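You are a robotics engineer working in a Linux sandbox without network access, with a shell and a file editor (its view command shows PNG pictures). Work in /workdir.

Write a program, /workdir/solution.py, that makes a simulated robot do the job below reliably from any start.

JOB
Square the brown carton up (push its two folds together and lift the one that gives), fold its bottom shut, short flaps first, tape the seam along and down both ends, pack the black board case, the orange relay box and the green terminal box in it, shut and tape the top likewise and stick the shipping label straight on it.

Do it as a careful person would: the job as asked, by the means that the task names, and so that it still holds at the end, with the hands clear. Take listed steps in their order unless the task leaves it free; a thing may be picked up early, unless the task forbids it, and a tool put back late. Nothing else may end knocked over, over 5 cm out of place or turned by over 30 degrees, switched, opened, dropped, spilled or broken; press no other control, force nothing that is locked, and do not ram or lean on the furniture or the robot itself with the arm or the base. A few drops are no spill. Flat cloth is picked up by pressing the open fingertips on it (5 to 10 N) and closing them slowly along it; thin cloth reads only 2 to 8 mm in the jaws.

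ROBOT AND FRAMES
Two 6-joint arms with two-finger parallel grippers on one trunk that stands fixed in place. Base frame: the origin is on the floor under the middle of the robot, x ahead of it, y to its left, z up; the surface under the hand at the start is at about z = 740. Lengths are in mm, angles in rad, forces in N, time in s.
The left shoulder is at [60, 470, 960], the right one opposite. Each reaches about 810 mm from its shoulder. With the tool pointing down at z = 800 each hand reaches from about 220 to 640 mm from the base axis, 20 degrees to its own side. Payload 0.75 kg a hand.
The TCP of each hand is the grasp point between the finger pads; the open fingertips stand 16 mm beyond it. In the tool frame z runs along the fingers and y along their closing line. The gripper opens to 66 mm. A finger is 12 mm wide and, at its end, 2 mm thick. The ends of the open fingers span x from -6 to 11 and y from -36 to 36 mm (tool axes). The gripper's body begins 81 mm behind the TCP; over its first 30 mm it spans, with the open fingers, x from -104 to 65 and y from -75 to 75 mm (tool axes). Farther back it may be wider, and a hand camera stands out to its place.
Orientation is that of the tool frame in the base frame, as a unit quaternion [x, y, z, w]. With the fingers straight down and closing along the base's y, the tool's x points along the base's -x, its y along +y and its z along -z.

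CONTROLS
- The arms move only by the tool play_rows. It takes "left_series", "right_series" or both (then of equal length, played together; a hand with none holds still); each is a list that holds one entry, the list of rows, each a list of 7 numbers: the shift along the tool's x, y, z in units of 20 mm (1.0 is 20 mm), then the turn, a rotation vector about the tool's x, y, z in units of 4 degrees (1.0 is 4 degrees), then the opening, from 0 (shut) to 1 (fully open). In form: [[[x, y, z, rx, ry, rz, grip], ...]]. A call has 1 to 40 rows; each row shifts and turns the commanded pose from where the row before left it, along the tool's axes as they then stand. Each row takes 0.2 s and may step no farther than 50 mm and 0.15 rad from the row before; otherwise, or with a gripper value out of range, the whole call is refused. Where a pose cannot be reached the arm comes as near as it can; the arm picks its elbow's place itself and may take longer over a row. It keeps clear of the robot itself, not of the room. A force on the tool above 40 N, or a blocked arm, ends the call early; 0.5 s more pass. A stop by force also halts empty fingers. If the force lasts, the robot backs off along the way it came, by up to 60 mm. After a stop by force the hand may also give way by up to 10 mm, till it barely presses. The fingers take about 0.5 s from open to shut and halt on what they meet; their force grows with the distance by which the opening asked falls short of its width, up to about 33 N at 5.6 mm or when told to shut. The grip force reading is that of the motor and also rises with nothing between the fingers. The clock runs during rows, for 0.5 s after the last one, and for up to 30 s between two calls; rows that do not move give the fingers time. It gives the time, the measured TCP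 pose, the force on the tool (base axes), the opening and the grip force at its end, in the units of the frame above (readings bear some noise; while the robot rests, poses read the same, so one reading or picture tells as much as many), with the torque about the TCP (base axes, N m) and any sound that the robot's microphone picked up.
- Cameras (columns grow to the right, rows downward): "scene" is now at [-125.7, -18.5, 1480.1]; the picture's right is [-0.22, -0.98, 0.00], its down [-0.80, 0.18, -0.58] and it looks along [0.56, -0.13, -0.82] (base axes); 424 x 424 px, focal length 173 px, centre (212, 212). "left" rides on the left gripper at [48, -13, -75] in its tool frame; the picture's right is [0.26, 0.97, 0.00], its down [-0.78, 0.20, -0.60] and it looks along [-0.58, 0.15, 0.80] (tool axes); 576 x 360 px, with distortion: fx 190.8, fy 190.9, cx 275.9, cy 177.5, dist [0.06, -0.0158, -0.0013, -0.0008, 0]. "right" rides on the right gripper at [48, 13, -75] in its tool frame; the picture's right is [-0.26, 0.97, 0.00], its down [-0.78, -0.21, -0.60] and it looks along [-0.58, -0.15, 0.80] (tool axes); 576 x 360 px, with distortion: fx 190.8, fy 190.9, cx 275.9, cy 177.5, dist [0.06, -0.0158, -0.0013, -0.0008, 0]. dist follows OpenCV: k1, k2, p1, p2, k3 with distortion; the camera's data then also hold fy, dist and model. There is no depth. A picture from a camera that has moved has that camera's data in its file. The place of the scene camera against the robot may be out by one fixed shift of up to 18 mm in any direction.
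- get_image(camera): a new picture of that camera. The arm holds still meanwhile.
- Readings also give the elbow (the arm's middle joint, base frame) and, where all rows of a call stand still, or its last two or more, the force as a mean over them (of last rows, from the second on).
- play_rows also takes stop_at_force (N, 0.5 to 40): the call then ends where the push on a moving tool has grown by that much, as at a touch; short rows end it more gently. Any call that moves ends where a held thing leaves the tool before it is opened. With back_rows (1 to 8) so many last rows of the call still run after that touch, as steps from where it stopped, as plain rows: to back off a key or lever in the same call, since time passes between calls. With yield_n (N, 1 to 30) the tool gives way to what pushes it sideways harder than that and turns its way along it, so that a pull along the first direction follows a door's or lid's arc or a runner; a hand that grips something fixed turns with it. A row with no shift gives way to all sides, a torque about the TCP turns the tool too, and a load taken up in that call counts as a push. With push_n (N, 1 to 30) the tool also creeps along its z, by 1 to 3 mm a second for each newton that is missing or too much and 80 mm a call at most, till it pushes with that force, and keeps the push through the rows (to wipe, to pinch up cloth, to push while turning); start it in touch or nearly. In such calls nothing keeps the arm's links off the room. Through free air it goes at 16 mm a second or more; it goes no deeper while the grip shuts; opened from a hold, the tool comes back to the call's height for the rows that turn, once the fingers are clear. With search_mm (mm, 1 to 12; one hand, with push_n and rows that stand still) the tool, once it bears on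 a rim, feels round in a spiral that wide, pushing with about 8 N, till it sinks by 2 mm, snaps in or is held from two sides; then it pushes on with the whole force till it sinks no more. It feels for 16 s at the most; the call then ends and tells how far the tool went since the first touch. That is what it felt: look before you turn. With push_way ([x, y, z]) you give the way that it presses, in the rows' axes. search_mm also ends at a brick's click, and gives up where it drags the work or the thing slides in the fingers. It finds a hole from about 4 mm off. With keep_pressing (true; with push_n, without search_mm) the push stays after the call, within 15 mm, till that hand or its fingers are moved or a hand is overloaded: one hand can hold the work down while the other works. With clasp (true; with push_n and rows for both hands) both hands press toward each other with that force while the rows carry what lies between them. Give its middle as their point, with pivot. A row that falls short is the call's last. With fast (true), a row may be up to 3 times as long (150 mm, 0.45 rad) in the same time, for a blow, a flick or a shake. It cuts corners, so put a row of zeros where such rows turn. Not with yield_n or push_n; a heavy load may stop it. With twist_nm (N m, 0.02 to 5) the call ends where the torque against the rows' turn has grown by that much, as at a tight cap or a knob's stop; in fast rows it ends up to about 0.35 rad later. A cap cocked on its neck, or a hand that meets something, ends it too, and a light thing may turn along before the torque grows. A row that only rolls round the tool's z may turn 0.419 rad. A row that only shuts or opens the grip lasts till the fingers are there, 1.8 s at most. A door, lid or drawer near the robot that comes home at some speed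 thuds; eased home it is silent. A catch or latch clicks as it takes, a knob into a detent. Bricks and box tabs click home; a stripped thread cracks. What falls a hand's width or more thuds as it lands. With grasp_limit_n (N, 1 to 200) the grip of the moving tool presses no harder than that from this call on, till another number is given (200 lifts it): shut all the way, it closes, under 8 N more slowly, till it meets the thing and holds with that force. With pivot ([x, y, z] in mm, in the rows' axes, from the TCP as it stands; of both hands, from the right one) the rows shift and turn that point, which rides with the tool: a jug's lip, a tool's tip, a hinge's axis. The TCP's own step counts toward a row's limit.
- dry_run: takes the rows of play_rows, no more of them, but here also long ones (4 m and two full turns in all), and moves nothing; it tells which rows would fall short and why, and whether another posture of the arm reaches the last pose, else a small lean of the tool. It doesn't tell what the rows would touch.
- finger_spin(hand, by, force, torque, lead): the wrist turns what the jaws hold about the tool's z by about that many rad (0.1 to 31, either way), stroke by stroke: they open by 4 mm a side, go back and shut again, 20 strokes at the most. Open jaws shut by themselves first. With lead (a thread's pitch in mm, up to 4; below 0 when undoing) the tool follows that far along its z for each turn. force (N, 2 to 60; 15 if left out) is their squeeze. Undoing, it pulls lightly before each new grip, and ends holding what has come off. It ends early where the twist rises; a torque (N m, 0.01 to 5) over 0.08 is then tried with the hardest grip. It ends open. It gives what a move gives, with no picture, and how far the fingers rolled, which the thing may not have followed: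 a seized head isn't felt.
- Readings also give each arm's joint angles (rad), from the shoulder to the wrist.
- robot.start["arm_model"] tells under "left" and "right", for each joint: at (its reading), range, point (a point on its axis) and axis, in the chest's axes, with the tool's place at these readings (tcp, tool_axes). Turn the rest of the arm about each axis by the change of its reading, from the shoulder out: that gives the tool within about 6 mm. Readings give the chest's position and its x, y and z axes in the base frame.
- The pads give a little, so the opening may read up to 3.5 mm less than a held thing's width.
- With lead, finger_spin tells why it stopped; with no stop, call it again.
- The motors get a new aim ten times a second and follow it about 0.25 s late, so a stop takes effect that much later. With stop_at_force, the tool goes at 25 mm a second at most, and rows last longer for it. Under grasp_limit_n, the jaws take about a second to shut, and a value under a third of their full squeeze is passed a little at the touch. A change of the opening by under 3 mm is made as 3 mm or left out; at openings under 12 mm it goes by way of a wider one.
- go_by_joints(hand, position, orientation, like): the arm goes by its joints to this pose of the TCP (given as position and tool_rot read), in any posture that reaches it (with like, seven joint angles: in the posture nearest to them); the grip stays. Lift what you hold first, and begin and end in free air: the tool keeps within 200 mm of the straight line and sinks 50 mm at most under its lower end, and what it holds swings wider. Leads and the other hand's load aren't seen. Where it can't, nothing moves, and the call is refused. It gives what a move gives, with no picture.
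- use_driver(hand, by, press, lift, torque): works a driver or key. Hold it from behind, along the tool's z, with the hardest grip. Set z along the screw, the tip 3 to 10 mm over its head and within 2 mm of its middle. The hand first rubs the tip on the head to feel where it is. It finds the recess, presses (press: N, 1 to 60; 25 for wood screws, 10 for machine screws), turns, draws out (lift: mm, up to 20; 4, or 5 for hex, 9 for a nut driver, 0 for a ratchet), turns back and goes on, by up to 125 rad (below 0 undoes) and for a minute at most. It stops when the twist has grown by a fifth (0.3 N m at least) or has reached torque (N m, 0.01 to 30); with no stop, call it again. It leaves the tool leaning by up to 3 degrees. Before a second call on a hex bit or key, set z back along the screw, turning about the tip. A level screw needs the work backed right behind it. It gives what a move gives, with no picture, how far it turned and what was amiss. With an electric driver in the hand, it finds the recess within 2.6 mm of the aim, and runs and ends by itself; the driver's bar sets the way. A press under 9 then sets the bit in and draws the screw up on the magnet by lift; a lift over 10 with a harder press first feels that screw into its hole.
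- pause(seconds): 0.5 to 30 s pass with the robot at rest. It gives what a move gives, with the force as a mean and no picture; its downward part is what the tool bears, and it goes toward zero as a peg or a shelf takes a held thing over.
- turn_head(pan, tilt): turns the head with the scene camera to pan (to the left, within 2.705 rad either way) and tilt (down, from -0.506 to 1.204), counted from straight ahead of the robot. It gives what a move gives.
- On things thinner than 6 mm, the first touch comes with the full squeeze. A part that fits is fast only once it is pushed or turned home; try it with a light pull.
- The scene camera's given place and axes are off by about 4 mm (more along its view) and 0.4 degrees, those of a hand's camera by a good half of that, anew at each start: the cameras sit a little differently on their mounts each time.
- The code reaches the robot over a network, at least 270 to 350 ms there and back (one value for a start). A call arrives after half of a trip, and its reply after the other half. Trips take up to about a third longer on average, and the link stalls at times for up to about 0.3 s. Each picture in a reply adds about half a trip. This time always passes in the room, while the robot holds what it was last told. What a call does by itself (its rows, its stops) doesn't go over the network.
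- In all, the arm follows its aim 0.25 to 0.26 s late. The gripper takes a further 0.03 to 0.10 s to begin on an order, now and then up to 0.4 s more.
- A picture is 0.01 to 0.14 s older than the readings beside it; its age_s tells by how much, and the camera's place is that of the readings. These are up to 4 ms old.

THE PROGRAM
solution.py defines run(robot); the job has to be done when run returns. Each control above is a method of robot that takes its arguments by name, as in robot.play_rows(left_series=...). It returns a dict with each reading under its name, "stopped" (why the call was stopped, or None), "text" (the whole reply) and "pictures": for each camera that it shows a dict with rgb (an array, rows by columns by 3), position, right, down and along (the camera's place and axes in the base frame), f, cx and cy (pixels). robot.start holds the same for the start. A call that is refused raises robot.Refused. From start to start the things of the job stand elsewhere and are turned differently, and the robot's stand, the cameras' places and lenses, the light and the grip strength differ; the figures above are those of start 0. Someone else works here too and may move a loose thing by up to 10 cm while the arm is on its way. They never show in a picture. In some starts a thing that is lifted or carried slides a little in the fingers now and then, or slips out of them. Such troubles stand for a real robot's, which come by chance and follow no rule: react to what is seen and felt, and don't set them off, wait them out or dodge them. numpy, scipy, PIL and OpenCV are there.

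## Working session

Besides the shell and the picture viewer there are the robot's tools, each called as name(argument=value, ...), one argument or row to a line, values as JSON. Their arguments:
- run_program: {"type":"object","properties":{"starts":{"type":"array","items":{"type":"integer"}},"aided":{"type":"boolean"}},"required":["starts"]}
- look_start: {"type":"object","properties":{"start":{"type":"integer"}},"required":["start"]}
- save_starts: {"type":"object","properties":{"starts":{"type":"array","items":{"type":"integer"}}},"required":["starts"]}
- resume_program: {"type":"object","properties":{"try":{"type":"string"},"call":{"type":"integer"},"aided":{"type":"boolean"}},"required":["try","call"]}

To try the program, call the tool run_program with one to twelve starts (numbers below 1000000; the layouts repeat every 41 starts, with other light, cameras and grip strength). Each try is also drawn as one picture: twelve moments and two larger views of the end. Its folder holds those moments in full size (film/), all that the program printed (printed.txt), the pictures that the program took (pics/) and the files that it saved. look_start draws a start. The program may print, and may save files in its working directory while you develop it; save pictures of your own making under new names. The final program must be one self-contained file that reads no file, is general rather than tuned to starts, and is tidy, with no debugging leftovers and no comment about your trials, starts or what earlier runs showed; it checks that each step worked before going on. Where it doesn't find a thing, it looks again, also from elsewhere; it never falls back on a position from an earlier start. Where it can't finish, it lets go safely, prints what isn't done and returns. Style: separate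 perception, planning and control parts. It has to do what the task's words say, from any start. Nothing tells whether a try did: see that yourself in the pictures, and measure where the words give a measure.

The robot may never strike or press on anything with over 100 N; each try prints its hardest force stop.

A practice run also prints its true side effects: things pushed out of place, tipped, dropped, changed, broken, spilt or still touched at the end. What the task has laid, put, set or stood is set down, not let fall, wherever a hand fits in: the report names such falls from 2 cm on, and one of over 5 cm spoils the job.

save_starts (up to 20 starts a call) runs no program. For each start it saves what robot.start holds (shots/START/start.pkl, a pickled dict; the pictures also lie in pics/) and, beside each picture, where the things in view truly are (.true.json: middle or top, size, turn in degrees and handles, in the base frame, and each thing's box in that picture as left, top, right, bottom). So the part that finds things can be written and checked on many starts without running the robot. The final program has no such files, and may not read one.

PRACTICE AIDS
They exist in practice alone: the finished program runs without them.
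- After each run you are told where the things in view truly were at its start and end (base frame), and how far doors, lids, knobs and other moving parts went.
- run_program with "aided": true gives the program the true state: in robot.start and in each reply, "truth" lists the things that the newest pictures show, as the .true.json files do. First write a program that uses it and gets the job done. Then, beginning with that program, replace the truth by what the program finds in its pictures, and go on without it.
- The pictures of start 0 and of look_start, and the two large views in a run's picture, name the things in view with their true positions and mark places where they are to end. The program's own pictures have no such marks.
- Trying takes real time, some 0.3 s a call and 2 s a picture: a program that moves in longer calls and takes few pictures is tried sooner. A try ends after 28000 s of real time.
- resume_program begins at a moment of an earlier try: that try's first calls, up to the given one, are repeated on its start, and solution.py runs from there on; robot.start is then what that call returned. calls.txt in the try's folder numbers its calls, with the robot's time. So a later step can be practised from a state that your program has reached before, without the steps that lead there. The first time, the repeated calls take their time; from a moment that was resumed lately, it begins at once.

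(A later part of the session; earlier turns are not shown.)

```bash
cd /workdir && ./lg 68_6 138 160 2>/dev/null | grep -v "auto pic" | cut -c1-200; grep -n "inward\|at(-24" runs/068_start6/solution.py 2>/dev/null | head; ls runs/068_start6 | head -20; for r in 68 76; do for d in runs/0${r}_start*; do s=${d#*start}; echo -n "${r}_$s "; ./lg ${r}_$s 2>/dev/null | awk '/^@4/{c++} c==1' | awk '/^\*/{last=$0} /^#[0-9]* L.*F\(.*R\(.*F\(/{print last; print "     ", $0; exit}' | cut -c1-170; done; done
```

```text
08:35:06
== 068_start6
#138 R(327 -271 895) e(-2 1 0)1
#139 R(331 -273 896) e(2 -1 1)1
#140 R(330 -273 895) e(2 -1 1)1 g2.4 |carton (429 -194 742) y-74 t0
#141 R(330 -274 914) e(2 -1 -1)1 g2.4 |carton (426 -196 758) y-74 t2
#142 R(393 -233 1041) e(-0 -3 0)1 g2.4 |carton (353 -200 852) y-70 t46
#143 R(473 -178 1003) e(1 -3 2)1 g2.4 |carton (318 -192 882) y-66 t88
#144 R(474 -178 986) e(2 -2 3)1 g2.4 |carton (319 -193 864) y-66 t87
#145 scene
*145 carton bu (394 -167 -67) a86 (-5 -1 2 3) err(4 -1 -3 -1) a86 f0.90 f0.27
@4 fold its bottom shut (#145, 359 s, cpu 23)
#146 scene
*146 carton bu (394 -167 -67) a86 (-7 -1 3 3) err(5 -1 -3 -1) a86 f0.90
#147 scene
*147 carton bu (394 -167 -67) a86 (-7 -0 3 4) err(5 -1 -3 -1) a86 f0.90
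#148 L(324 497 1271) e(-0 1 3)0
#149 L(403 9 972) e(0 0 -0)0
#150 R(473 -167 982) e(1 -3 -2)1 F(-14 -4 -3) g2.4 |carton (311 -185 871) y-66 t91
#151 L(428 -42 970) e(3 2 -2)0 F(-7 12 1) R(471 -166 981) e(-1 -1 -4)1 F(-4 -5 -0) g2.4 |carton (309 -184 865) y-65 t90 BB=-4 LB=23 Lw=84
#152 L(439 -66 959) e(4 1 4)1 F(-8 13 6) R(475 -172 981) e(3 -8 -4)1 F(0 -4 -0) g2.4 |carton (308 -178 865) y-64 t90 FB=-4 LB=33 Lw=79
#153 L(442 -72 948) e(7 -4 27)4 F(5 -4 21) R(477 -173 980) e(5 -8 -5)1 F(-4 -2 -1) g2.6 FB=-8 LB=43
! at move:1849 < perform:2019 < run:2023 < shut:2367
! Trouble: the left hand is held up
#157 R(474 -167 982) e(2 -3 -3)1 |carton (311 -178 864) y-62 t90 Lw=77
#158 R(495 -208 1023) e(1 -2 2)1
#159 L(417 -28 959) e(-1 -1 -1)0 |carton (301 -141 864) y-59 t84 Lw=80
#160 R(323 -497 1266) e(-1 -0 -1)0
206:        """The middle of a wall: x along its creases, y to its upper flap, z inward."""
1141:    return ([dict(left=(at(-24, 62, 0)[0], opening)), dict(right=(pulled, -4 * Z), pace=4, turn=3)]
1314:                inward, tilt = -SENSE[hand] * hold.R[:, 0], np.radians(14 * (2 * share - 1))
1315:                R = axes(np.cos(tilt) * inward - np.sin(tilt) * hold.R[:, 2], x=-hold.R[:, 2])
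1316:                manner[hand].append((fingertips(hold.p - (LENGTH / 2 + BOARD + gap) * inward, R, inward), opening, push * inward))
1326:    inward = carton.wall(FRONT).R[:, 2]
1327:    R = axes(slanting((inward, 5), (-carton.pose.R[:, 0], 46)), x=-inward)
1332:    ready = way((0, 0))[0][0].shifted(18 * inward)
calls.pkl
calls.txt
film
film.png
log.txt
pics
printed.txt
solution.py
68_0 *151 carton bu (422 -166 -65) a86 (3 3 4 -5) err(4 0 -3 1) a86 f0.94
      #156 L(451 -40 968) e(1 3 -4)0 F(-10 15 -1) R(503 -159 988) e(4 -5 4)1 F(-7 -9 4) g2.4 LB=34
68_1 *167 carton bu (390 -180 -65) a86 (-3 0 1 2) err(4 -5 -3 -1) a86 f0.90
      #171 L(417 -56 969) e(1 1 -3)1 F(-8 12 1) R(472 -177 979) e(2 0 -5)0 F(9 -3 4) g2.5 LB=32
68_12 *165 carton bu (387 -179 -65) a86 (-0 0 0 -1) err(-1 0 -1 -0) a86 f0.91
      #172 L(415 -54 967) e(0 2 -5)0 F(-9 14 0) R(470 -177 982) e(2 -1 -2)0 F(-10 -9 1) g2.3 |carton (312 -198 864) y-65 t90 LB=33
68_13 *156 carton bu (404 -186 -67) a86 (-8 -1 3 5) err(8 -0 -5 -2) a86 f0.86
      #163 L(435 -65 966) e(0 -1 -6)1 F(-12 16 0) R(481 -184 984) e(-2 1 -1)1 F(6 -4 2) g2.6 |carton (321 -212 868) y-65 t90 LB=36
68_14 *199 carton bu (380 -177 -64) a87 (-2 -0 0 0) err(1 -10 -2 -1) a86 f0.85
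      #204 L(405 -52 970) e(-0 2 -2)0 F(-8 13 2) R(464 -176 979) e(-4 2 -5)1 F(7 -4 3) g2.3 |carton (304 -191 864) y-63 t90 LB=31
68_17 *174 carton bu (387 -162 -66) a86 (-8 -2 2 7) err(4 5 -6 -1) a86 f0.89
      #179 L(413 -37 967) e(-2 2 -6)0 F(-10 14 -0) R(464 -158 980) e(-7 7 -4)1 F(-10 -6 -1) g2.4 LB=34
68_2 *151 carton bu (386 -174 -65) a85 (0 1 1 -1) err(2 2 0 1) a86 f0.95
      #158 L(413 -47 968) e(1 2 -4)0 F(-10 14 -1) R(470 -167 980) e(1 -3 -4)0 F(-7 -8 5) g2.4 |carton (308 -192 864) y-65 t90 LB=32
68_3 *137 carton bu (356 -193 -71) a86 (2 1 1 -1) err(4 -3 -1 0) a86 f0.89
      #144 L(397 -71 969) e(1 2 -3)0 F(-8 15 1) R(441 -198 982) e(1 -2 -2)0 F(-2 -6 3) g2.5 LB=32
68_5 68_6 *147 carton bu (394 -167 -67) a86 (-7 -0 3 4) err(5 -1 -3 -1) a86 f0.90
      #151 L(428 -42 970) e(3 2 -2)0 F(-7 12 1) R(471 -166 981) e(-1 -1 -4)1 F(-4 -5 -0) g2.4 |carton (309 -184 865) y-65 t90 BB=-4 LB=23 Lw=84
68_8 68_9 *215 carton bu (391 -170 -65) a85 (-5 1 4 4) err(3 0 -2 -1) a86 f0.88
      #220 L(417 -44 968) e(-1 2 -4)1 F(-10 14 -0) R(472 -164 980) e(0 -1 -4)1 F(-6 -7 1) g2.3 LB=32
76_0 *146 carton bu (430 -168 -65) a85 (-7 0 5 5) err(5 2 -3 -0) a86 f0.95
      #150 L(448 -46 969) e(-6 -2 -3)1 F(-14 16 1) R(510 -162 978) e(-3 1 -6)1 F(-14 -9 -2) g2.4 |carton (369 -229 866) y-64 t91 BB=-4 LB=28 Lw=102
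76_10 *153 carton bu (387 -170 -66) a85 (-4 1 2 3) err(8 7 -3 -0) a85 f0.92
      #159 L(413 -46 968) e(-0 1 -4)0 F(-9 14 -1) R(469 -163 980) e(-1 0 -4)1 F(-10 -7 1) g2.4 |carton (301 -193 864) y-66 t90 LB=31
76_11 *153 carton bu (389 -170 -65) a85 (-4 1 2 2) err(8 -1 -2 -0) a85 f0.88
      #157 L(403 -52 969) e(-9 -5 -3)1 F(-12 16 2) R(472 -167 979) e(2 -3 -5)1 F(-8 -9 -2) g2.3 |carton (331 -235 864) y-65 t90 BB=-4 LB=20 Lw=106
76_15 *153 carton bu (384 -168 -65) a85 (6 3 2 -9) err(5 -7 -6 1) a84 f0.89
      #157 L(397 -47 965) e(-11 -3 -7)1 F(-11 15 0) R(468 -161 984) e(8 -8 0)1 F(-3 -9 4) g2.4 |carton (366 -254 869) y-65 t88 BB=-4 BT=4 LB=12 Lw=122
76_16 *207 carton bu (387 -170 -65) a86 (-2 1 3 0) err(4 -4 -2 -1) a86 f0.81
      #213 L(400 -52 968) e(-10 -5 -4)1 F(-13 17 1) R(474 -168 979) e(3 -3 -5)1 F(-8 -8 -1) g2.3 |carton (355 -251 864) y-65 t90 BB=-4 LB=13 Lw=117
76_18 *163 carton bu (385 -172 -64) a86 (2 1 0 -2) err(-4 -4 -1 0) a86 f0.85
      #167 L(406 -48 967) e(-2 1 -5)0 F(-9 13 1) R(469 -168 981) e(1 -2 -3)1 F(-1 -5 2) g2.4 |carton (320 -203 864) y-64 t90 LB=31 Lw=93
76_25 *194 carton bu (432 -190 -65) a86 (-6 -1 2 3) err(3 -3 -4 -1) a85 f0.93
      #198 L(458 -65 966) e(2 2 -6)1 F(-12 16 -1) R(508 -185 980) e(-2 1 -4)1 F(-11 -8 -1) g2.4 LB=36
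76_4 *170 carton bu (389 -172 -65) a85 (-3 2 3 2) err(7 2 -2 0) a85 f0.92
      #175 L(412 -48 969) e(-1 1 -3)1 F(-9 15 -1) R(472 -163 981) e(1 -0 -3)1 F(-5 -6 1) g2.4 |carton (309 -199 864) y-64 t90 LB=34 Lw=90
76_5 *159 carton bu (389 -169 -65) a85 (-4 2 4 2) err(3 -5 -2 -1) a86 f0.91
      #165 L(399 -53 968) e(-14 -7 -4)2 F(-13 16 1) R(472 -166 979) e(-0 -3 -5)1 F(-5 -6 1) g2.4 |carton (353 -245 864) y-64 t90 BB=-6 LB=18 Lw=115
76_6 *165 carton bu (385 -164 -65) a86 (-3 0 2 2) err(2 -0 -2 -1) a86 f0.92
      #169 L(410 -42 969) e(-0 0 -3)0 F(-8 12 1) R(464 -160 980) e(-5 5 -4)1 F(-9 -7 0) g2.4 LB=33
76_7 *123 carton bu (391 -167 -66) a86 (-6 1 3 3) err(8 -2 -3 -1) a86 f0.93
      #130 L(416 -44 967) e(-1 1 -5)0 F(-8 12 1) R(471 -165 981) e(-0 -1 -3)1 F(-11 -8 -2) g2.5 |carton (307 -190 865) y-64 t90 LB=33
76_8 *184 carton bu (392 -179 -65) a85 (-6 -0 3 6) err(2 0 -3 -1) a85 f0.87
      #188 L(403 -62 968) e(-14 -6 -4)2 F(-14 15 1) R(473 -175 979) e(1 -1 -5)1 F(-9 -8 -2) g2.4 |carton (351 -257 864) y-65 t90 BB=-4 LB=17 Lw=112
```

```bash
cd /workdir && sed -n 1128,1146p runs/068_start6/solution.py; cat src/control.py
```

```text
def plan_left_flap(held, holder):
    """While the right hand, at holder, has the back flap, the left one straddles it, folds the left flap in and takes the hold over.

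    The left flap jams if the carton is sheared or the back flap leans in; so the right hand first pulls the one square and
    the other out. A push farther from the back wall would shear a carton with an open bottom."""
    carton = held.but(place=place_of(held.pose @ Pose(-WIDTH / 2 * np.cos(np.radians(held.angle)) * X)), angle=90)
    lean, opening = (-7, 40) if held.stance == UPRIGHT else (min(held.upper[BACK], 0), 32)
    pulled = carton.flap(BACK, lean) @ held.flap(BACK, held.upper[BACK]).inv() @ holder

    def at(fold, out, share):
        return on_flap(carton, LEFT, fold, out, (WIDTH + BOARD) / 2, from_end(carton, LEFT, 48), share)

    ways = [[at(*fold) for fold in folds] for folds in SHORT_FOLDS]
    return ([dict(left=(at(-24, 62, 0)[0], opening)), dict(right=(pulled, -4 * Z), pace=4, turn=3)]
            + [dict(left=way, right=against(way, 4), pace=8, within=20) for way in ways]
            + [dict(left=at(86, 51, 0.35), pace=8), dict(left=0, rest=2, holds=BOARD), dict(right=(30, NO_PUSH), rest=1)])


def sprung(carton):
# ---------------------------------------------------------------- control: the soft arms
SAG = np.radians(vec(0, 0.15, 0.125, 0.42, 0.1, 0))         # rad a joint gives per N m of the arm's weight
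DRAG = np.radians(vec(0.09, 0.15, 0.35, 0.18, 0.2, 0.22))   # rad a joint trails its aim, by friction
LOAD_DRAG = np.radians(vec(0, 0.088, 0, 0, 0, 0))           # and that much more per N m
GIVE = np.radians(vec(0.75, 0.22, 0.14, 0.55, 0.3, 0))      # rad a joint gives per N m of a push


class Arm:
    """One arm: where it truly is, and what must be commanded to bring it to a true pose."""

    def __init__(self, hand, reading):
        self.hand = hand
        self.zero = np.zeros(6)        # the true joint angles less the read ones
        self.trim = np.zeros(6)        # the learnt rest of the tracking error
        self.read(reading)
        self.opening = min(OPEN, self.gap)
        self.stand()

    def read(self, reading):
        self.q_read = np.delete(np.array(reading[self.hand + "_joint angles"], float), 2)
        self.gap = reading[self.hand + "_finger_gap"]

    def stand(self):
        """Take the place where the arm stands for its goal; what the robot aims at is then only roughly known."""
        self.goal, self.push = self.q, NO_PUSH
        self.heading = np.zeros(6)     # the way each joint last went
        self.aim, self.exact = tool_pose(self.hand, self.q_read), False

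    def calibrate(self, zero):
        self.goal, self.zero = self.goal + zero - self.zero, zero

    @property
    def q(self):
        return self.q_read + self.zero

    @property
    def pose(self):
        return tool_pose(self.hand, self.q)

    @property
    def target(self):
        return tool_pose(self.hand, self.goal)

    def holds(self, width):
        return max(width / 3, width - 5) < self.gap < width + 5

    def command(self, q, push):
        """Take q as the next goal, pushing with that force there, and give the pose to command for it."""
        self.heading = np.clip(self.heading + (q - self.goal) / np.radians(0.15), -1, 1)
        self.goal, self.push = q, push
        torques = weight_torques(self.hand, q)
        lead = (DRAG + LOAD_DRAG * np.abs(torques)) * self.heading - SAG * torques - self.trim
        lead += GIVE * joint_torques(self.hand, q, [(5, self.target @ (12 * Z), push)])
        return tool_pose(self.hand, q - self.zero + lead)

    def learn(self):
        """Take the present miss into the trim, so that the next command makes it good."""
        miss = self.q - self.goal
        large = np.abs(miss) > np.radians(0.07)
        self.trim = np.clip(self.trim + miss * large, -0.06, 0.06)
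        self.heading = np.where(large, -np.sign(miss), self.heading)


class Rig:
    """Both arms and the cameras."""

    def __init__(self, robot):
        self.robot = robot
        self.arms = {hand: Arm(hand, robot.start) for hand in HANDS}
        self.mounts = dict.fromkeys(HANDS + ("scene",), Pose())     # a camera's true pose in the frame given for it
        self.gains = dict.fromkeys(self.mounts, np.ones(3))         # what undoes a camera's colour cast
        self.heard = ""

    def call(self, name, **arguments):
        try:
            reply = getattr(self.robot, name)(**arguments)
        except self.robot.Refused as refusal:
            raise Trouble(f"{name} was refused: {refusal}") from None
        self.heard += str(reply.get("heard", ""))
        if "left_position" in reply:
            for arm in self.arms.values():
                arm.read(reply)
        if reply.get("stopped") or "short by" in reply["text"]:
            for hand, arm in self.arms.items():
                if hand + "_series" in arguments or arguments.get("hand") == hand:
                    arm.stand()
            raise Trouble(f"a move ended early: {reply.get('stopped') or 'it was out of reach'}")
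        return reply

    def look(self, camera):
        picture = self.call("get_image", camera=camera)["pictures"][camera]
        return View(picture, self.mounts[camera], self.arms.get(camera), self.gains[camera])

    def play(self, paths, rest=0):
        """Run equally long lists of (joint angles, opening, push), easing into the end, and rest for some rows."""
        aims = [[(self.arms[hand].command(q, push), opening) for q, opening, push in path] for hand, path in paths.items()]
        arms, steps, rows = [self.arms[hand] for hand in paths], list(zip(*aims)), {hand: [] for hand in paths}
        for step in steps:
            size = np.max([vec(*arm.aim.gap(pose)) / (48, 8.2) for arm, (pose, _) in zip(arms, step)])
            shares = [1 / left for left in range(int(size) + 1, 0, -1)]
            if step is steps[-1]:
                shares[-1:] = [0.55, 0.67] * int(size > 0.03) + [1] * (1 + rest)
            for arm, (pose, opening) in zip(arms, step):
                for share in shares:
                    via = arm.aim.toward(pose, share)
                    shift = arm.aim.inv() @ via
                    rows[arm.hand].append(np.r_[shift.p / 20, np.degrees(rotvec(shift.R)) / 4, opening / OPEN].round(9).tolist())
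                    arm.aim, arm.opening = via, opening
        for first in range(0, len(rows[arms[0].hand]), 40):
            self.call("play_rows", **{hand + "_series": [series[first:first + 40]] for hand, series in rows.items()})

    def move(self, left=None, right=None, pace=20, turn=5, rest=0, settle=0, holds=None, within=np.inf):
        """Go in straight lines through waypoints, at most pace mm and turn degrees a row.

        A waypoint is a pose, an opening, a force to push with, or a tuple of these. Then the hands may settle;
        they have to end within so many mm of their goals; and holds is the width of what the right hand, or else
        the left one, has to have in its fingers."""
        ways, paths = {}, {}
        for arm, way in zip(self.arms.values(), (left, right)):
            if way is not None:
                now = (arm.target, arm.opening, arm.push)
                ways[arm.hand], paths[arm.hand] = [now] + waypoints(way, *now), [(arm.goal,)]
        for i in range(max(map(len, ways.values())) - 1):
            legs = {hand: (way[min(i, len(way) - 1)], way[min(i + 1, len(way) - 1)]) for hand, way in ways.items()}
            count = 1 + int(np.max([vec(*a[0].gap(b[0]), np.linalg.norm(b[2] - a[2])) / (pace, turn, 3)
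                                    for a, b in legs.values()]) - 1e-3)
            for hand, ((start, _, before), (end, opening, push)) in legs.items():
                for share in np.arange(1, count + 1) / count:
                    q = solve_arm(hand, start.toward(end, share), paths[hand][-1][0])
                    if joint_room(q) < 0:
                        raise Trouble(f"the {hand} arm cannot reach {end.p.round()}")
                    paths[hand].append((q, opening, before + share * (push - before)))
        self.play({hand: path[1:] for hand, path in paths.items()}, rest)
        if settle:
            self.settle(*ways, height=settle)
        for arm in map(self.arms.get, ways):
            if arm.pose.gap(arm.target)[0] > within:
                raise Trouble(f"the {arm.hand} hand is held up")
        holder = self.arms[list(ways)[-1]]
        if holds and not holder.holds(holds):
            raise Trouble(f"the {holder.hand} fingers read {holder.gap:.0f} mm instead of {holds:.0f} mm")

    def settle(self, *hands, height=1.5):
        """Make good what the soft joints fall short of the goal; only in free air."""
        for _ in range(3):
            off = [arm for arm in map(self.arms.get, hands)
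                   if (vec(*arm.pose.gap(arm.target), abs(arm.pose.p[2] - arm.target.p[2])) > (1.5, 0.75, height)).any()]
            for arm in off:
                arm.learn()
            if off:
                self.play({arm.hand: [(arm.goal, arm.opening, arm.push)] for arm in off})

    def swing(self, hand, way, rest=0):
        """Go by the joints through a list of joint angles; rows cannot pass a straight wrist."""
        arm = self.arms[hand]
        arm.trim = np.zeros(6)
        self.play({hand: [(q, arm.opening, NO_PUSH) for a, b in zip([arm.goal] + way, way)
                          for q in np.linspace(a, b, int(np.abs((b - a) * JOINT_PACE).max()) + 2)[1:]]}, rest)

    def jump(self, hand, q):
        """Go to nearby joint angles by the robot's own way; after that, its aim is known exactly."""
        arm = self.arms[hand]
        moved = copy.copy(arm)
        aim = moved.command(q, NO_PUSH)
        self.call("go_by_joints", hand=hand, position=aim.p.tolist(), orientation=Rotation.from_matrix(aim.R).as_quat().tolist(),
                  like=np.insert(q - arm.zero, 2, 0).tolist())
        arm.goal, arm.heading, arm.push, arm.aim, arm.exact = q, moved.heading, NO_PUSH, aim, True
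```

```bash
cd /workdir && ./lg 76_5 173 262 2>/dev/null | grep -v "auto pic" | grep -v "^#[0-9]* scene" | cut -c1-190 | awk '/\|carton|F\(|^\*|^!|^@|B=|Lw/' | head -70
```

```text
@4 fold its bottom shut (#175, 427 s, cpu 24)
*176 carton bu (383 -170 -65) a94 (-1 3 2 3) f0.89
*177 carton bu (383 -171 -65) a94 (-0 3 2 3) f0.88
*183 carton bu (383 -171 -65) a94 (-1 3 2 3) err(-0 -6 0 -0) a95 f0.91
#187 R(464 -168 980) e(0 1 -1)0 g2.4 Lw=94
*188 carton bu (383 -171 -64) a94 (-0 3 4 4) err(-0 -6 0 0) a94 f0.95
#189 L(325 496 1267) e(1 -0 -1)0 |carton (312 -193 864) y-64 t90 Lw=90
#190 L(389 -5 970) e(4 0 -2)0 |carton (309 -188 864) y-64 t90 Lw=88
#194 R(467 -168 979) e(-5 7 -2)1 F(-13 -2 2) g2.4
#195 L(412 -57 969) e(2 0 -3)1 F(-8 14 -0) R(468 -168 980) e(-4 7 -1)1 F(-7 -5 3) g2.4 |carton (313 -199 864) y-64 t90 LB=38 Lw=91
#196 L(424 -78 950) e(2 3 -4)1 F(-7 13 2) R(471 -172 979) e(-2 3 -2)1 F(4 -2 7) g2.4 |carton (319 -210 864) y-63 t90 LB=65 Lw=94
#197 L(423 -85 928) e(1 -5 8)1 F(4 -6 13) R(470 -172 980) e(-2 3 -1)1 F(-4 -1 3) g2.4 |carton (313 -198 864) y-63 t90 LB=87 Lw=88
#198 L(422 -83 932) e(-0 -1 2)1 F(-0 1 -4) LB=84
#199 L(424 -82 934) e(2 0 4)1 F(7 -8 0) g2.4 |carton (318 -208 865) y-63 t90 Lw=92
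*202 carton bu (385 -176 -64) a91 (-1 3 3 92) err(1 -5 -1 -0) a92 f0.88
#205 L(422 -83 935) e(-1 -1 5)0 F(-2 4 -0) g2.4 R(436 -259 971) e(1 -2 -1)0 F(14 -2 0) |carton (308 -195 864) y-64 t90 LB=74 Lw=87 RB=21
#206 L(415 -88 935) e(-8 -6 5)1 F(-0 -2 2) g2.4 R(414 -244 958) e(4 -4 3)1 F(14 -0 4) |carton (298 -195 864) y-66 t90 RB=48
#207 L(415 -87 933) e(-7 -5 3)1 F(4 -7 1) g2.4 R(407 -238 933) e(2 5 12)2 F(-0 0 19) RB=82
#208 L(405 -95 931) e(-7 -8 5)2 F(-2 1 12) g2.7 |carton (306 -203 864) y-63 t90 BB=33 BT=5 LB=83 RB=97
*210 carton bu (375 -175 -63) a88 (-2 80 35 92) err(-2 -4 0 0) a87 f0.82
#214 L(419 -86 928) e(6 2 2)2 F(5 3 10) g2.7 R(349 -231 972) e(-2 -2 -1)1 F(-13 -9 6) |carton (327 -204 864) y-60 t91 BB=36 BT=13 FB=22 Lw=89 RB=87
#215 L(425 -81 933) e(5 3 8)1 F(-4 17 8) g3.0 BB=10 FB=25 RB=82
!#216 L(447 -67 930) e(27 17 5)3 F(4 -4 0) g2.7 R(367 -217 959) e(-2 3 28)4 F(5 1 6) |carton (348 -192 864) y-59 t91 BT=18 FB=20 stopped in row 8 (right hand): the force on the tool passed i
! at play:1845 < move:1868 < perform:2043 < run:2047 < shut:2399
! Trouble: a move ended early: stopped in row 8 (right hand): the force on the tool passed its limit at 40 N (the readings are from after the stop); the commanded pose is now the measured on
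#220 R(365 -239 1002) e(-11 17 -1)2 |carton (337 -222 908) y-54 t106 BB=14 BT=5 FB=2 RB=78
#224 L(433 -78 939) e(-13 -11 8)1 |carton (345 -236 910) y-47 t105 BB=7 RB=67
#225 L(399 -47 996) e(-9 -7 19)2 |carton (336 -227 918) y-43 t102 BB=1 LB=48 Lw=91 RB=57
#229 R(318 -498 1267) e(-6 -2 -0)1 |carton (367 -462 1183) y-172 t108
#230 J R(313 -497 1264) e(-11 -0 -4)2 |carton (358 -463 1176) y-174 t107
@4 fold its bottom shut (#232, 540 s, cpu 26)
*233 carton bu (375 -175 -63) a88 (-2 45 10 45) err(6 362 -290 111) a90 NO f0.04 s0.09 f0.05
*234 carton bu (375 -175 -63) a88 (-2 45 10 45) err(5 362 -290 111) a90 NO f0.03 s0.09 f0.04
*238 carton bu (375 -175 -63) a88 (-2 45 10 45) NO f0.00 s0.20 f0.00
*241 carton bu (375 -175 -63) a88 (-2 45 10 45) NO f0.00 s0.00 f0.00 4s
*244 carton bu (375 -175 -63) a88 (-2 45 10 45) NO f0.00 s0.00 f0.00 6s
#246 R(313 -496 1264) e(-3 -1 3)1 |carton (354 -497 1177) y-173 t107
#247 R(382 -132 1055) e(1 -0 0)0 |carton (406 -189 992) y-58 t108
*248 carton bu (375 -175 -63) a88 (-2 45 10 45) NO f0.05 s0.38 f0.30
#250 R(424 -358 1001) e(6 8 27)6 |carton (396 -395 922) y-148 t98
*254 carton bu (375 -175 -63) a88 (-2 45 10 45) NO f0.00 s0.00 f0.00 2s
#259 R(420 -564 982) e(2 2 8)2 |gun (472 -660 769) y8 t0 |carton (382 -577 913) y-145 t118 BB=-18 FB=-19 RB=49
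*260 carton bu (375 -175 -63) a88 (-2 45 10 45) NO f0.00 s0.00 f0.00 3s
#261 R(324 -497 1266) e(0 -0 -1)0 |carton (367 -490 1183) y-173 t115 BB=-2 FB=-4
! at find:2142 < find_carton:2174 < find_flaps:2184 < shut:2393
! Trouble: the carton is not to be seen
#262 R(287 -493 1311) e(1 0 -1)1 |carton (329 -488 1227) y-174 t114
```

```bash
cd /workdir && ./lg 76_11 166 280 2>/dev/null | grep -v "auto pic" | grep -v "^#[0-9]* scene" | cut -c1-190 | awk '/\|carton|F\(|^\*|^!|^@|B=|Lw/' | head -75
```

```text
@4 fold its bottom shut (#167, 388 s, cpu 23)
*168 carton bu (384 -168 -64) a95 (-1 2 1 2) f0.87
*169 carton bu (384 -169 -63) a95 (0 2 1 2) f0.88
*173 carton bu (384 -169 -63) a95 (0 2 1 2) err(6 -1 0 1) a95 f0.88
#178 R(466 -163 982) e(1 -0 1)0 g2.3 |carton (303 -190 864) y-63 t90 Lw=88
*179 carton bu (379 -160 -63) a87 (0 2 2 4) err(6 -2 0 0) a88 f0.88
#185 R(468 -162 981) e(4 -7 0)1 F(-10 -5 4) g2.3
#186 L(399 -39 969) e(-1 -0 -3)1 F(-8 13 -0) R(462 -153 982) e(-3 3 1)1 F(-9 -7 3) g2.3 |carton (299 -185 864) y-62 t90 LB=34
#187 L(413 -61 951) e(1 1 -4)1 F(-8 13 3) R(464 -154 982) e(-1 1 1)1 F(-3 -4 6) g2.5 |carton (307 -201 864) y-62 t90 LB=61 Lw=94
#188 L(410 -64 919) e(-2 -2 -1)0 F(0 -2 7) R(464 -154 982) e(-1 1 1)1 F(-0 1 6) g2.5 |carton (302 -190 864) y-62 t90 LB=96 Lw=89
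#189 L(412 -65 932) e(-1 -1 2)0 F(0 1 -4) |carton (300 -187 864) y-62 t90 LB=83
#190 L(415 -62 933) e(3 2 3)1 F(4 -4 -1) g2.5 |carton (307 -198 864) y-62 t90 Lw=92
#191 R(464 -157 979) e(0 -1 -1)1 |carton (302 -197 864) y-63 t90
*193 carton bu (375 -161 -63) a92 (-1 2 2 92) err(7 -1 -1 0) a92 f0.87
#197 L(412 -65 936) e(-1 -1 6)0 F(-1 2 -0) g2.3 R(427 -245 971) e(1 -3 -1)0 F(14 -2 1) |carton (292 -183 864) y-64 t89 LB=73 Lw=87 RB=21
#198 L(405 -69 936) e(-8 -4 6)2 F(-0 -3 2) g2.5 R(405 -231 957) e(5 -6 2)1 F(14 -0 3) |carton (281 -182 864) y-66 t89 RB=46
#199 L(404 -68 932) e(-9 -4 2)1 F(0 -4 1) g2.5 R(398 -225 932) e(2 3 11)2 F(0 2 18) RB=82
#200 L(398 -74 929) e(-5 -5 1)1 F(-1 -2 12) g2.9 |carton (289 -187 864) y-64 t90 BB=34 BT=5 LB=83 RB=98
*202 carton bu (364 -158 -64) a88 (-1 80 35 92) err(5 -2 0 0) a87 f0.85
#206 L(409 -67 928) e(6 3 1)2 F(7 0 10) g2.9 R(337 -214 973) e(-1 -3 -1)1 F(-13 -8 5) |carton (312 -193 864) y-59 t90 BB=37 BT=10 FB=19 Lw=89 RB=87
#207 L(415 -62 932) e(5 4 6)1 F(-2 12 3) g3.2 BB=11 RB=81
#208 L(436 -47 928) e(26 18 2)3 F(3 4 6) g3.2 R(352 -204 932) e(-5 -2 1)1 F(-17 -11 15) |carton (340 -186 864) y-55 t92 BT=19
#212 L(438 -46 928) e(28 19 2)3 g3.2 R(354 -203 932) e(-3 -1 1)1 F(-10 -7 19)
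#220 L(381 -14 982) e(3 1 2)0 |carton (342 -183 863) y-52 t90 FB=15 FT=-11 LB=80
*221 share scene lit card 0.0
! at shut:2401
! Trouble: the front flap is not down
#223 R(365 -236 977) e(-2 2 0)0 |carton (344 -187 864) y-50 t90 FB=9 FT=-1
@4 fold its bottom shut (#225, 502 s, cpu 25)
*226 carton bu (406 -139 -49) a89 (8 45 13 45) f0.43 s0.52 f0.86
*227 carton bu (406 -140 -49) a90 (9 45 13 45) f0.86
*230 carton bu (406 -140 -49) a90 (10 45 14 45) err(3 -2 0 1) a90 f0.89
*235 carton bu (406 -140 -49) a90 (10 45 14 45) err(5 -1 0 0) a90 f0.89
#236 R(455 -177 983) e(-0 2 4)1 g2.5 |carton (310 -201 864) y-65 t89 FT=5 LB=74 RB=77
*237 carton bu (390 -170 -66) a90 (5 45 17 45) err(10 -0 -1 -1) a90 f0.91
#240 R(474 -169 981) e(-0 1 -1)2 F(-11 -2 1) g2.5 |carton (312 -205 872) y-64 t93 BB=3 LB=66 RB=66
#241 L(415 -54 967) e(-3 -2 -5)1 F(-5 9 0) R(463 -155 980) e(-11 15 -2)3 F(-6 -2 1) g2.5 |carton (299 -196 879) y-62 t96
#242 L(427 -76 947) e(-2 1 -8)1 F(-7 11 1) R(466 -160 979) e(-8 10 -3)2 F(-10 -3 1) g2.5 |carton (301 -199 882) y-63 t98 LB=70
#243 L(432 -80 928) e(2 -3 7)1 F(8 -9 12) R(468 -161 978) e(-6 9 -4)2 F(-12 -2 -0) g2.5 FT=1 LB=87
#244 L(431 -77 929) e(1 2 -1)0 F(2 -2 -3) |carton (305 -203 883) y-64 t98 LB=84
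#245 L(430 -78 931) e(-0 0 1)1 F(1 -1 -0) g2.5 FB=6 LB=77
#246 R(473 -169 978) e(-1 1 -4)1 |carton (302 -202 880) y-66 t97
#247 R(490 -201 1008) e(-1 3 -1)0 |carton (302 -200 877) y-66 t96
*248 carton bu (374 -174 -64) a90 (9 45 -3 92) err(2 -4 -5 2) a90 f0.78
#252 L(426 -80 934) e(-4 -2 4)1 F(-2 1 1) g2.3 R(419 -246 969) e(-5 9 -3)1 F(12 2 -2)
#253 L(426 -80 934) e(-4 -2 4)1 F(-5 6 -2) g2.3 R(397 -237 952) e(-2 2 -3)1 F(11 2 -1) |carton (299 -197 872) y-67 t93
#254 L(425 -81 935) e(-5 -3 5)1 F(-2 0 1) g2.5 R(393 -239 920) e(-2 0 -1)1 F(1 1 6) |carton (297 -196 867) y-68 t92 RB=102
#255 L(415 -87 933) e(-3 -2 -3)2 F(1 -4 9) g3.2 |carton (302 -195 864) y-66 t90 BB=30 FB=0 LB=80 Lw=87
*257 carton bu (378 -168 -65) a88 (3 80 33 92) err(5 -1 0 0) a87 f0.85
#261 L(430 -74 931) e(13 10 -5)3 F(6 4 8) g4.5 R(351 -224 970) e(-1 -4 -3)1 F(-14 -9 2) |carton (334 -200 864) y-58 t91 BT=16 FB=6 RB=88
#262 L(439 -73 934) e(9 6 -1)2 F(-3 13 8) g3.2 |carton (332 -203 865) y-60 t91 BB=10 BT=11 FB=15 Lw=90 RB=78
#263 L(458 -59 930) e(29 19 -6)4 F(0 7 6) g3.4 R(368 -213 934) e(-2 -1 3)1 F(-18 -10 15) |carton (355 -195 865) y-57 t92 BT=18
#267 L(458 -60 931) e(29 19 -4)4 g3.4 R(368 -213 933) e(-2 -1 2)1 F(-12 -8 19)
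#275 L(404 -27 991) e(3 -0 1)0 |carton (357 -192 863) y-54 t90 FT=-10
*276 share scene lit card 0.0
! at shut:2401
! Trouble: the front flap is not down
#278 R(380 -247 977) e(-0 2 1)0 |carton (361 -196 864) y-52 t90 FB=8 FT=-1 LB=75
@4 fold its bottom shut (#280, 616 s, cpu 28)
```

```bash
cd /workdir && for r in 68 76; do for d in runs/0${r}_start*; do s=${d#*start}; ./lg ${r}_$s 2>/dev/null | awk -v t=${r}_$s '/^@/{st=$1} st=="@4" && /^\*.* (80|79|81|8[0-9]) 3[0-9] 92\)/{f=1; n=0; print t, substr($0,1,50); next} f && /^!?#[0-9]* L.*F\(/{print "     ", $0; if(++n>=3) f=0}' | cut -c1-180; done; done 2>&1 | head -120
```

```text
76_0 *165 carton bu (416 -165 -68) a88 (-2 80 36 92) er
      #168 L(451 -79 925) e(-4 -4 -1)1 F(7 -4 9) g2.4 R(387 -218 971) e(-0 -2 -2)0 F(-11 -4 3) |carton (349 -199 864) y-66 t90 FB=41
      #169 L(460 -76 929) e(-4 -4 3)1 F(-4 8 11) g2.4 BB=8 RB=84
      #170 L(458 -77 929) e(-5 -6 3)1 F(-7 8 8) g2.4 R(408 -210 931) e(2 -1 -0)1 F(-5 -2 8) BT=-0 FB=90 RB=90
76_10 *174 carton bu (373 -162 -68) a88 (-1 80 35 92) er
      #177 L(407 -82 928) e(-7 -5 2)1 F(3 4 12) g2.4 R(345 -215 972) e(0 -3 -1)1 F(-10 -5 3) |carton (297 -200 864) y-68 t90 FB=43 Lw=90 RB=86
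      #178 L(416 -80 933) e(-6 -6 6)2 F(-6 16 11) g2.4 BB=8
      #179 L(415 -80 931) e(-7 -6 5)1 F(-6 8 10) g2.4 R(367 -208 931) e(4 -3 0)1 F(-5 -3 8) BT=2 FB=90 LB=90 RB=90
76_11 *202 carton bu (364 -158 -64) a88 (-1 80 35 92) er
      #206 L(409 -67 928) e(6 3 1)2 F(7 0 10) g2.9 R(337 -214 973) e(-1 -3 -1)1 F(-13 -8 5) |carton (312 -193 864) y-59 t90 BB=37 BT=10 FB=19 Lw=89 RB=87
      #207 L(415 -62 932) e(5 4 6)1 F(-2 12 3) g3.2 BB=11 RB=81
      #208 L(436 -47 928) e(26 18 2)3 F(3 4 6) g3.2 R(352 -204 932) e(-5 -2 1)1 F(-17 -11 15) |carton (340 -186 864) y-55 t92 BT=19
76_11 *257 carton bu (378 -168 -65) a88 (3 80 33 92) err
      #261 L(430 -74 931) e(13 10 -5)3 F(6 4 8) g4.5 R(351 -224 970) e(-1 -4 -3)1 F(-14 -9 2) |carton (334 -200 864) y-58 t91 BT=16 FB=6 RB=88
      #262 L(439 -73 934) e(9 6 -1)2 F(-3 13 8) g3.2 |carton (332 -203 865) y-60 t91 BB=10 BT=11 FB=15 Lw=90 RB=78
      #263 L(458 -59 930) e(29 19 -6)4 F(0 7 6) g3.4 R(368 -213 934) e(-2 -1 3)1 F(-18 -10 15) |carton (355 -195 865) y-57 t92 BT=18
76_11 *313 carton bu (373 -163 -65) a88 (11 80 32 92) er
      #318 L(430 -75 929) e(17 12 -4)3 F(7 2 8) g3.8 R(344 -218 968) e(-2 -3 -5)1 F(-14 -8 4) |carton (325 -191 864) y-60 t91 BT=18 FB=8
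      #322 L(436 -76 935) e(11 6 1)1 F(-4 17 8) g3.1 |carton (323 -196 865) y-60 t91 BB=11 BT=14 FB=18 Lw=89 RB=79
      #323 L(455 -63 933) e(30 19 -1)4 F(3 3 8) g3.2 R(362 -209 933) e(-3 -2 2)0 F(-18 -11 15) |carton (349 -190 864) y-57 t92 BT=19
76_16 *312 carton bu (376 -183 -65) a88 (-1 80 34 92) er
      #316 L(408 -92 926) e(-7 -6 1)1 F(4 -0 12) g2.3 R(351 -237 973) e(2 -2 -1)1 F(-10 -6 5) |carton (310 -218 864) y-64 t90 BB=37 FB=40 Lw=90
      #317 L(417 -87 931) e(-4 -4 7)1 F(-7 16 12) g2.3 BB=8
      #318 L(415 -90 931) e(-6 -7 7)1 F(-5 5 13) g2.3 R(372 -227 931) e(4 -0 -0)1 F(-2 -1 5) |carton (307 -219 864) y-64 t90 BT=1 FB=90 LB=90
76_18 *184 carton bu (368 -170 -67) a88 (-1 80 33 92) er
      #189 L(403 -83 927) e(-6 -4 -0)0 F(2 6 9) g2.9 R(340 -223 973) e(0 -2 0)1 F(-11 -5 3) |carton (303 -199 864) y-66 t90 BB=36 FB=41 Lw=89
      #190 L(413 -80 930) e(-5 -4 4)2 F(-4 12 10) g2.6 BB=9 RB=85
      #191 L(411 -82 930) e(-6 -6 3)1 F(-2 0 13) g2.4 R(361 -215 932) e(3 -1 1)1 F(-4 -2 5) BT=0 FB=90 FT=2 LB=90 RB=90
76_25 *216 carton bu (414 -187 -65) a88 (1 80 33 92) err
      #222 L(452 -101 922) e(-5 -3 -7)2 F(3 -0 9) g5.1 R(386 -240 971) e(-1 -1 -2)0 F(-11 -4 2) FB=41
      #223 L(460 -100 926) e(-6 -5 -1)1 F(-8 15 8) g2.9 |carton (348 -215 864) y-65 t90 BB=9 LB=88
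      #224 L(459 -101 925) e(-7 -6 -2)1 F(-6 6 8) g2.6 R(407 -231 930) e(1 -0 -0)1 F(-4 -0 6) FB=90
76_4 *191 carton bu (375 -165 -66) a88 (-1 81 36 92) er
      #195 L(410 -84 927) e(-5 -5 2)1 F(3 2 9) g2.4 R(349 -218 972) e(1 -1 -1)1 F(-9 -4 2) |carton (303 -200 864) y-66 t90 BB=37 FB=41 Lw=89 RB=86
      #196 L(419 -79 931) e(-3 -4 5)1 F(-7 15 12) g2.4 BB=8
      #197 L(416 -82 931) e(-6 -7 6)1 F(-6 7 11) g2.4 R(371 -210 932) e(4 -1 1)1 F(-0 0 7) FB=90 LB=90 RB=90
76_5 *210 carton bu (375 -175 -63) a88 (-2 80 35 92) er
      #214 L(419 -86 928) e(6 2 2)2 F(5 3 10) g2.7 R(349 -231 972) e(-2 -2 -1)1 F(-13 -9 6) |carton (327 -204 864) y-60 t91 BB=36 BT=13 FB=22 Lw=89 RB=87
      #215 L(425 -81 933) e(5 3 8)1 F(-4 17 8) g3.0 BB=10 FB=25 RB=82
      !#216 L(447 -67 930) e(27 17 5)3 F(4 -4 0) g2.7 R(367 -217 959) e(-2 3 28)4 F(5 1 6) |carton (348 -192 864) y-59 t91 BT=18 FB=20 stopped in row 8 (right hand): the force on t
76_6 *186 carton bu (370 -159 -66) a88 (0 80 35 92) err
      #192 L(405 -76 928) e(-7 -4 1)1 F(1 5 11) g2.6 R(344 -214 972) e(1 -3 -1)0 F(-11 -4 4) |carton (304 -194 864) y-65 t90 FB=42 Lw=90 RB=86
      #193 L(414 -74 931) e(-5 -5 5)2 F(-4 10 11) g2.6 BB=9
      #194 L(414 -75 933) e(-5 -6 7)1 F(-7 6 10) g2.6 R(364 -204 932) e(3 -2 1)0 F(-5 -3 8) FB=90 LB=90 RB=90
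76_7 *147 carton bu (378 -161 -68) a88 (-1 80 34 92) er
      #151 L(413 -78 927) e(-5 -3 0)0 F(3 3 12) g2.8 R(350 -214 973) e(1 -2 0)1 F(-10 -4 2) |carton (305 -191 864) y-67 t90 BB=36 FB=42 Lw=89
      #152 L(421 -76 931) e(-5 -4 3)2 F(-1 8 11) g2.5 BB=9
      #153 L(421 -77 931) e(-6 -5 2)1 F(-4 2 13) g2.5 R(372 -206 931) e(4 -2 -0)1 F(-4 -2 6) FB=90 LB=90
76_8 *230 carton bu (369 -175 -64) a88 (-2 80 35 92) er
      #234 L(401 -87 928) e(-7 -4 -0)1 F(3 1 10) g2.4 R(344 -231 973) e(0 -3 -0)1 F(-10 -5 3) |carton (306 -213 864) y-63 t90 FB=41 Lw=90
      #235 L(411 -83 933) e(-5 -4 6)1 F(-5 16 11) g2.4 BB=9
      #236 L(409 -85 932) e(-7 -6 6)1 F(-5 3 9) g2.4 R(366 -222 932) e(4 -2 1)1 F(-5 -2 8) FB=90 LB=90
```

```bash
cd /workdir && ./lg 76_11 190 222 2>/dev/null | cut -c1-200; ./lg 76_4 180 197 2>/dev/null | cut -c1-200; cat v/show.py
```

```text
08:36:40
== 076_start11
#190 L(415 -62 933) e(3 2 3)1 F(4 -4 -1) g2.5 |carton (307 -198 864) y-62 t90 Lw=92
#191 R(464 -157 979) e(0 -1 -1)1 |carton (302 -197 864) y-63 t90
#192 R(482 -191 1011) e(-0 0 1)0
#193 scene
*193 carton bu (375 -161 -63) a92 (-1 2 2 92) err(7 -1 -1 0) a92 f0.87
#194 R(482 -192 1011) e(-0 0 1)0
#195 R(458 -286 976) e(0 2 2)0
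#196 R(458 -287 974) e(0 1 -0)0
#197 L(412 -65 936) e(-1 -1 6)0 F(-1 2 -0) g2.3 R(427 -245 971) e(1 -3 -1)0 F(14 -2 1) |carton (292 -183 864) y-64 t89 LB=73 Lw=87 RB=21
#198 L(405 -69 936) e(-8 -4 6)2 F(-0 -3 2) g2.5 R(405 -231 957) e(5 -6 2)1 F(14 -0 3) |carton (281 -182 864) y-66 t89 RB=46
#199 L(404 -68 932) e(-9 -4 2)1 F(0 -4 1) g2.5 R(398 -225 932) e(2 3 11)2 F(0 2 18) RB=82
#200 L(398 -74 929) e(-5 -5 1)1 F(-1 -2 12) g2.9 |carton (289 -187 864) y-64 t90 BB=34 BT=5 LB=83 RB=98
#201 R(427 -284 984) e(0 -1 -0)0
#202 scene
*202 carton bu (364 -158 -64) a88 (-1 80 35 92) err(5 -2 0 0) a87 f0.85
#203 R(287 -242 984) e(1 -1 2)0
#204 R(285 -241 983) e(0 -0 1)1
#205 R(285 -241 983) e(0 -0 1)1
#206 L(409 -67 928) e(6 3 1)2 F(7 0 10) g2.9 R(337 -214 973) e(-1 -3 -1)1 F(-13 -8 5) |carton (312 -193 864) y-59 t90 BB=37 BT=10 FB=19 Lw=89 RB=87
#207 L(415 -62 932) e(5 4 6)1 F(-2 12 3) g3.2 BB=11 RB=81
#208 L(436 -47 928) e(26 18 2)3 F(3 4 6) g3.2 R(352 -204 932) e(-5 -2 1)1 F(-17 -11 15) |carton (340 -186 864) y-55 t92 BT=19
!#211 auto pictures
#212 L(438 -46 928) e(28 19 2)3 g3.2 R(354 -203 932) e(-3 -1 1)1 F(-10 -7 19)
!#215 auto pictures
#216 L(446 -42 930) e(36 24 4)3 FT=-3
!#219 auto pictures
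#220 L(381 -14 982) e(3 1 2)0 |carton (342 -183 863) y-52 t90 FB=15 FT=-11 LB=80
#221 scene
*221 share scene lit card 0.0
! at shut:2401
! Trouble: the front flap is not down
#222 L(357 23 1024) e(-0 -1 2)1
08:36:40
== 076_start4
#180 R(472 -164 980) e(1 -0 -4)1
#181 R(491 -197 1011) e(0 1 -0)1
#182 scene
*182 carton bu (386 -167 -64) a91 (-2 1 1 92) err(6 2 -1 0) a92 f0.91
#183 R(492 -198 1009) e(1 1 -1)0
#184 R(467 -295 972) e(1 1 -1)0
#185 R(464 -296 973) e(-1 -1 -0)0
#186 L(423 -75 935) e(-1 -1 5)1 F(0 2 0) g2.4 R(437 -249 972) e(1 -0 -1)0 F(12 -2 1) |carton (303 -191 864) y-66 t89 LB=76 Lw=87 RB=23
#187 L(414 -80 935) e(-10 -7 5)2 F(1 -2 0) g2.4 R(416 -236 958) e(6 -4 3)1 F(14 -0 4) |carton (291 -191 864) y-68 t89 RB=48
#188 L(415 -79 933) e(-10 -5 2)1 F(4 -6 0) g2.4 R(409 -229 931) e(4 5 10)2 F(3 1 18) RB=84
#189 L(411 -84 928) e(-4 -6 3)1 F(-0 1 9) g2.9 |carton (300 -195 864) y-66 t90 BB=33 LB=85 RB=98
#190 R(435 -291 985) e(1 -0 0)1
#191 scene
*191 carton bu (375 -165 -66) a88 (-1 81 36 92) err(2 3 0 1) a87 f0.80
#192 R(295 -245 981) e(2 1 -1)0
#193 R(294 -246 982) e(0 -0 0)0
#194 R(293 -245 982) e(-0 0 0)1
#195 L(410 -84 927) e(-5 -5 2)1 F(3 2 9) g2.4 R(349 -218 972) e(1 -1 -1)1 F(-9 -4 2) |carton (303 -200 864) y-66 t90 BB=37 FB=41 Lw=89 RB=86
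#196 L(419 -79 931) e(-3 -4 5)1 F(-7 15 12) g2.4 BB=8
#197 L(416 -82 931) e(-6 -7 6)1 F(-6 7 11) g2.4 R(371 -210 932) e(4 -1 1)1 F(-0 0 7) FB=90 LB=90 RB=90
"""show.py RUN cols scale calls... [o]  (o: overlay what the world held after the look); a:b ranges; cameras by s/l/r suffix"""
import sys; sys.path.insert(0,'/workdir/v')
from lib import *
run,cols,sc=sys.argv[1],int(sys.argv[2]),float(sys.argv[3]); a=sys.argv[4:]; over='o' in a; zoom=[float(x[1:]) for x in a if x[0]=='z']; at=[vec(*map(float,x[1:].split(','))) for x in a if x[0]=='@']
a=[x for x in a if x[0] not in 'oz@']
def want(n,cam):
    for x in a:
        c=x[-1] if x[-1] in 'slr' else None; x=x.rstrip('slr')
        if (c is None or c==cam[0]) and (int(x.split(':')[0] or 0)<=n<=int(x.split(':')[1] or 9999) if ':' in x else int(x)==n): return True
pics={}; after={}
for r in records(run):
    if r[0]=='start': start0=r[2]
    if r[0]=='call' and r[2]=='get_image' and want(r[1],r[3]['camera']): pics[r[1]]=(r[3]['camera'],r[4]['pictures'][r[3]['camera']])
    if r[0]=='eye':
        for n in range(r[3],r[1]+1):
            if n in pics and (n>r[3] or r[7]): after[n]=r[6]
W,H=int(576*sc),int(360*sc); ims=[]
for n,(cam,p) in pics.items():
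    im=p['rgb']; M=np.array([[sc,0,(sc-1)/2],[0,sc,(sc-1)/2]]); v=View(p); focus=at[0] if at else vec(420,-150,800)
    if n in after:
        job=Job(types.SimpleNamespace(start=start0)); restore(job,after[n]); v=View(p,job.rig.mounts[cam],job.rig.arms.get(cam))
    if cam=='scene' or zoom:
        u=v.project(focus[None])[0]; k=W/(p['f']*(1000 if cam=='scene' and not zoom else zoom[0])/np.linalg.norm(focus-v.pose.p)); M=np.array([[k,0,W/2-k*u[0]],[0,k,H/2-k*u[1]]])
    if cam!='scene' and p['down'][2]>-.3: M=-M; M[:,2]+=(W,H)
    im=cv2.warpAffine(im,M,(W,H),flags=cv2.INTER_CUBIC)
    if over and n in after:
        Wd=job.world; models=[s.painted(pose) for s,pose in Wd.places.items()]+[s.painted(job.rig.arms[h].pose@g.inv()) for h,(s,g) in Wd.loads.items()]+([Wd.carton.painted()] if Wd.carton else [])
        for m in models:
            for paint in m:
                o=Outline(m,paint,v.pose.p,[],8.); P=o.points[(o.points-v.pose.p)@v.pose.R[:,2]>10]
                for u in v.project(P)@M[:,:2].T+M[:,2]: cv2.circle(im,tuple(map(int,u.round())),1,(255,0,0),-1)
    cv2.putText(im,'#%d %s'%(n,cam[0]),(4,14),0,.5,(255,255,0),1,cv2.LINE_AA); ims.append(im)
tile(ims,min(cols,len(ims))); print(list(pics))
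```

```bash
cd /workdir && python3 v/show.py 076_start11 3 1.0 202 209:211 2>/dev/null
```

```text
[202, 209, 210, 211]
```

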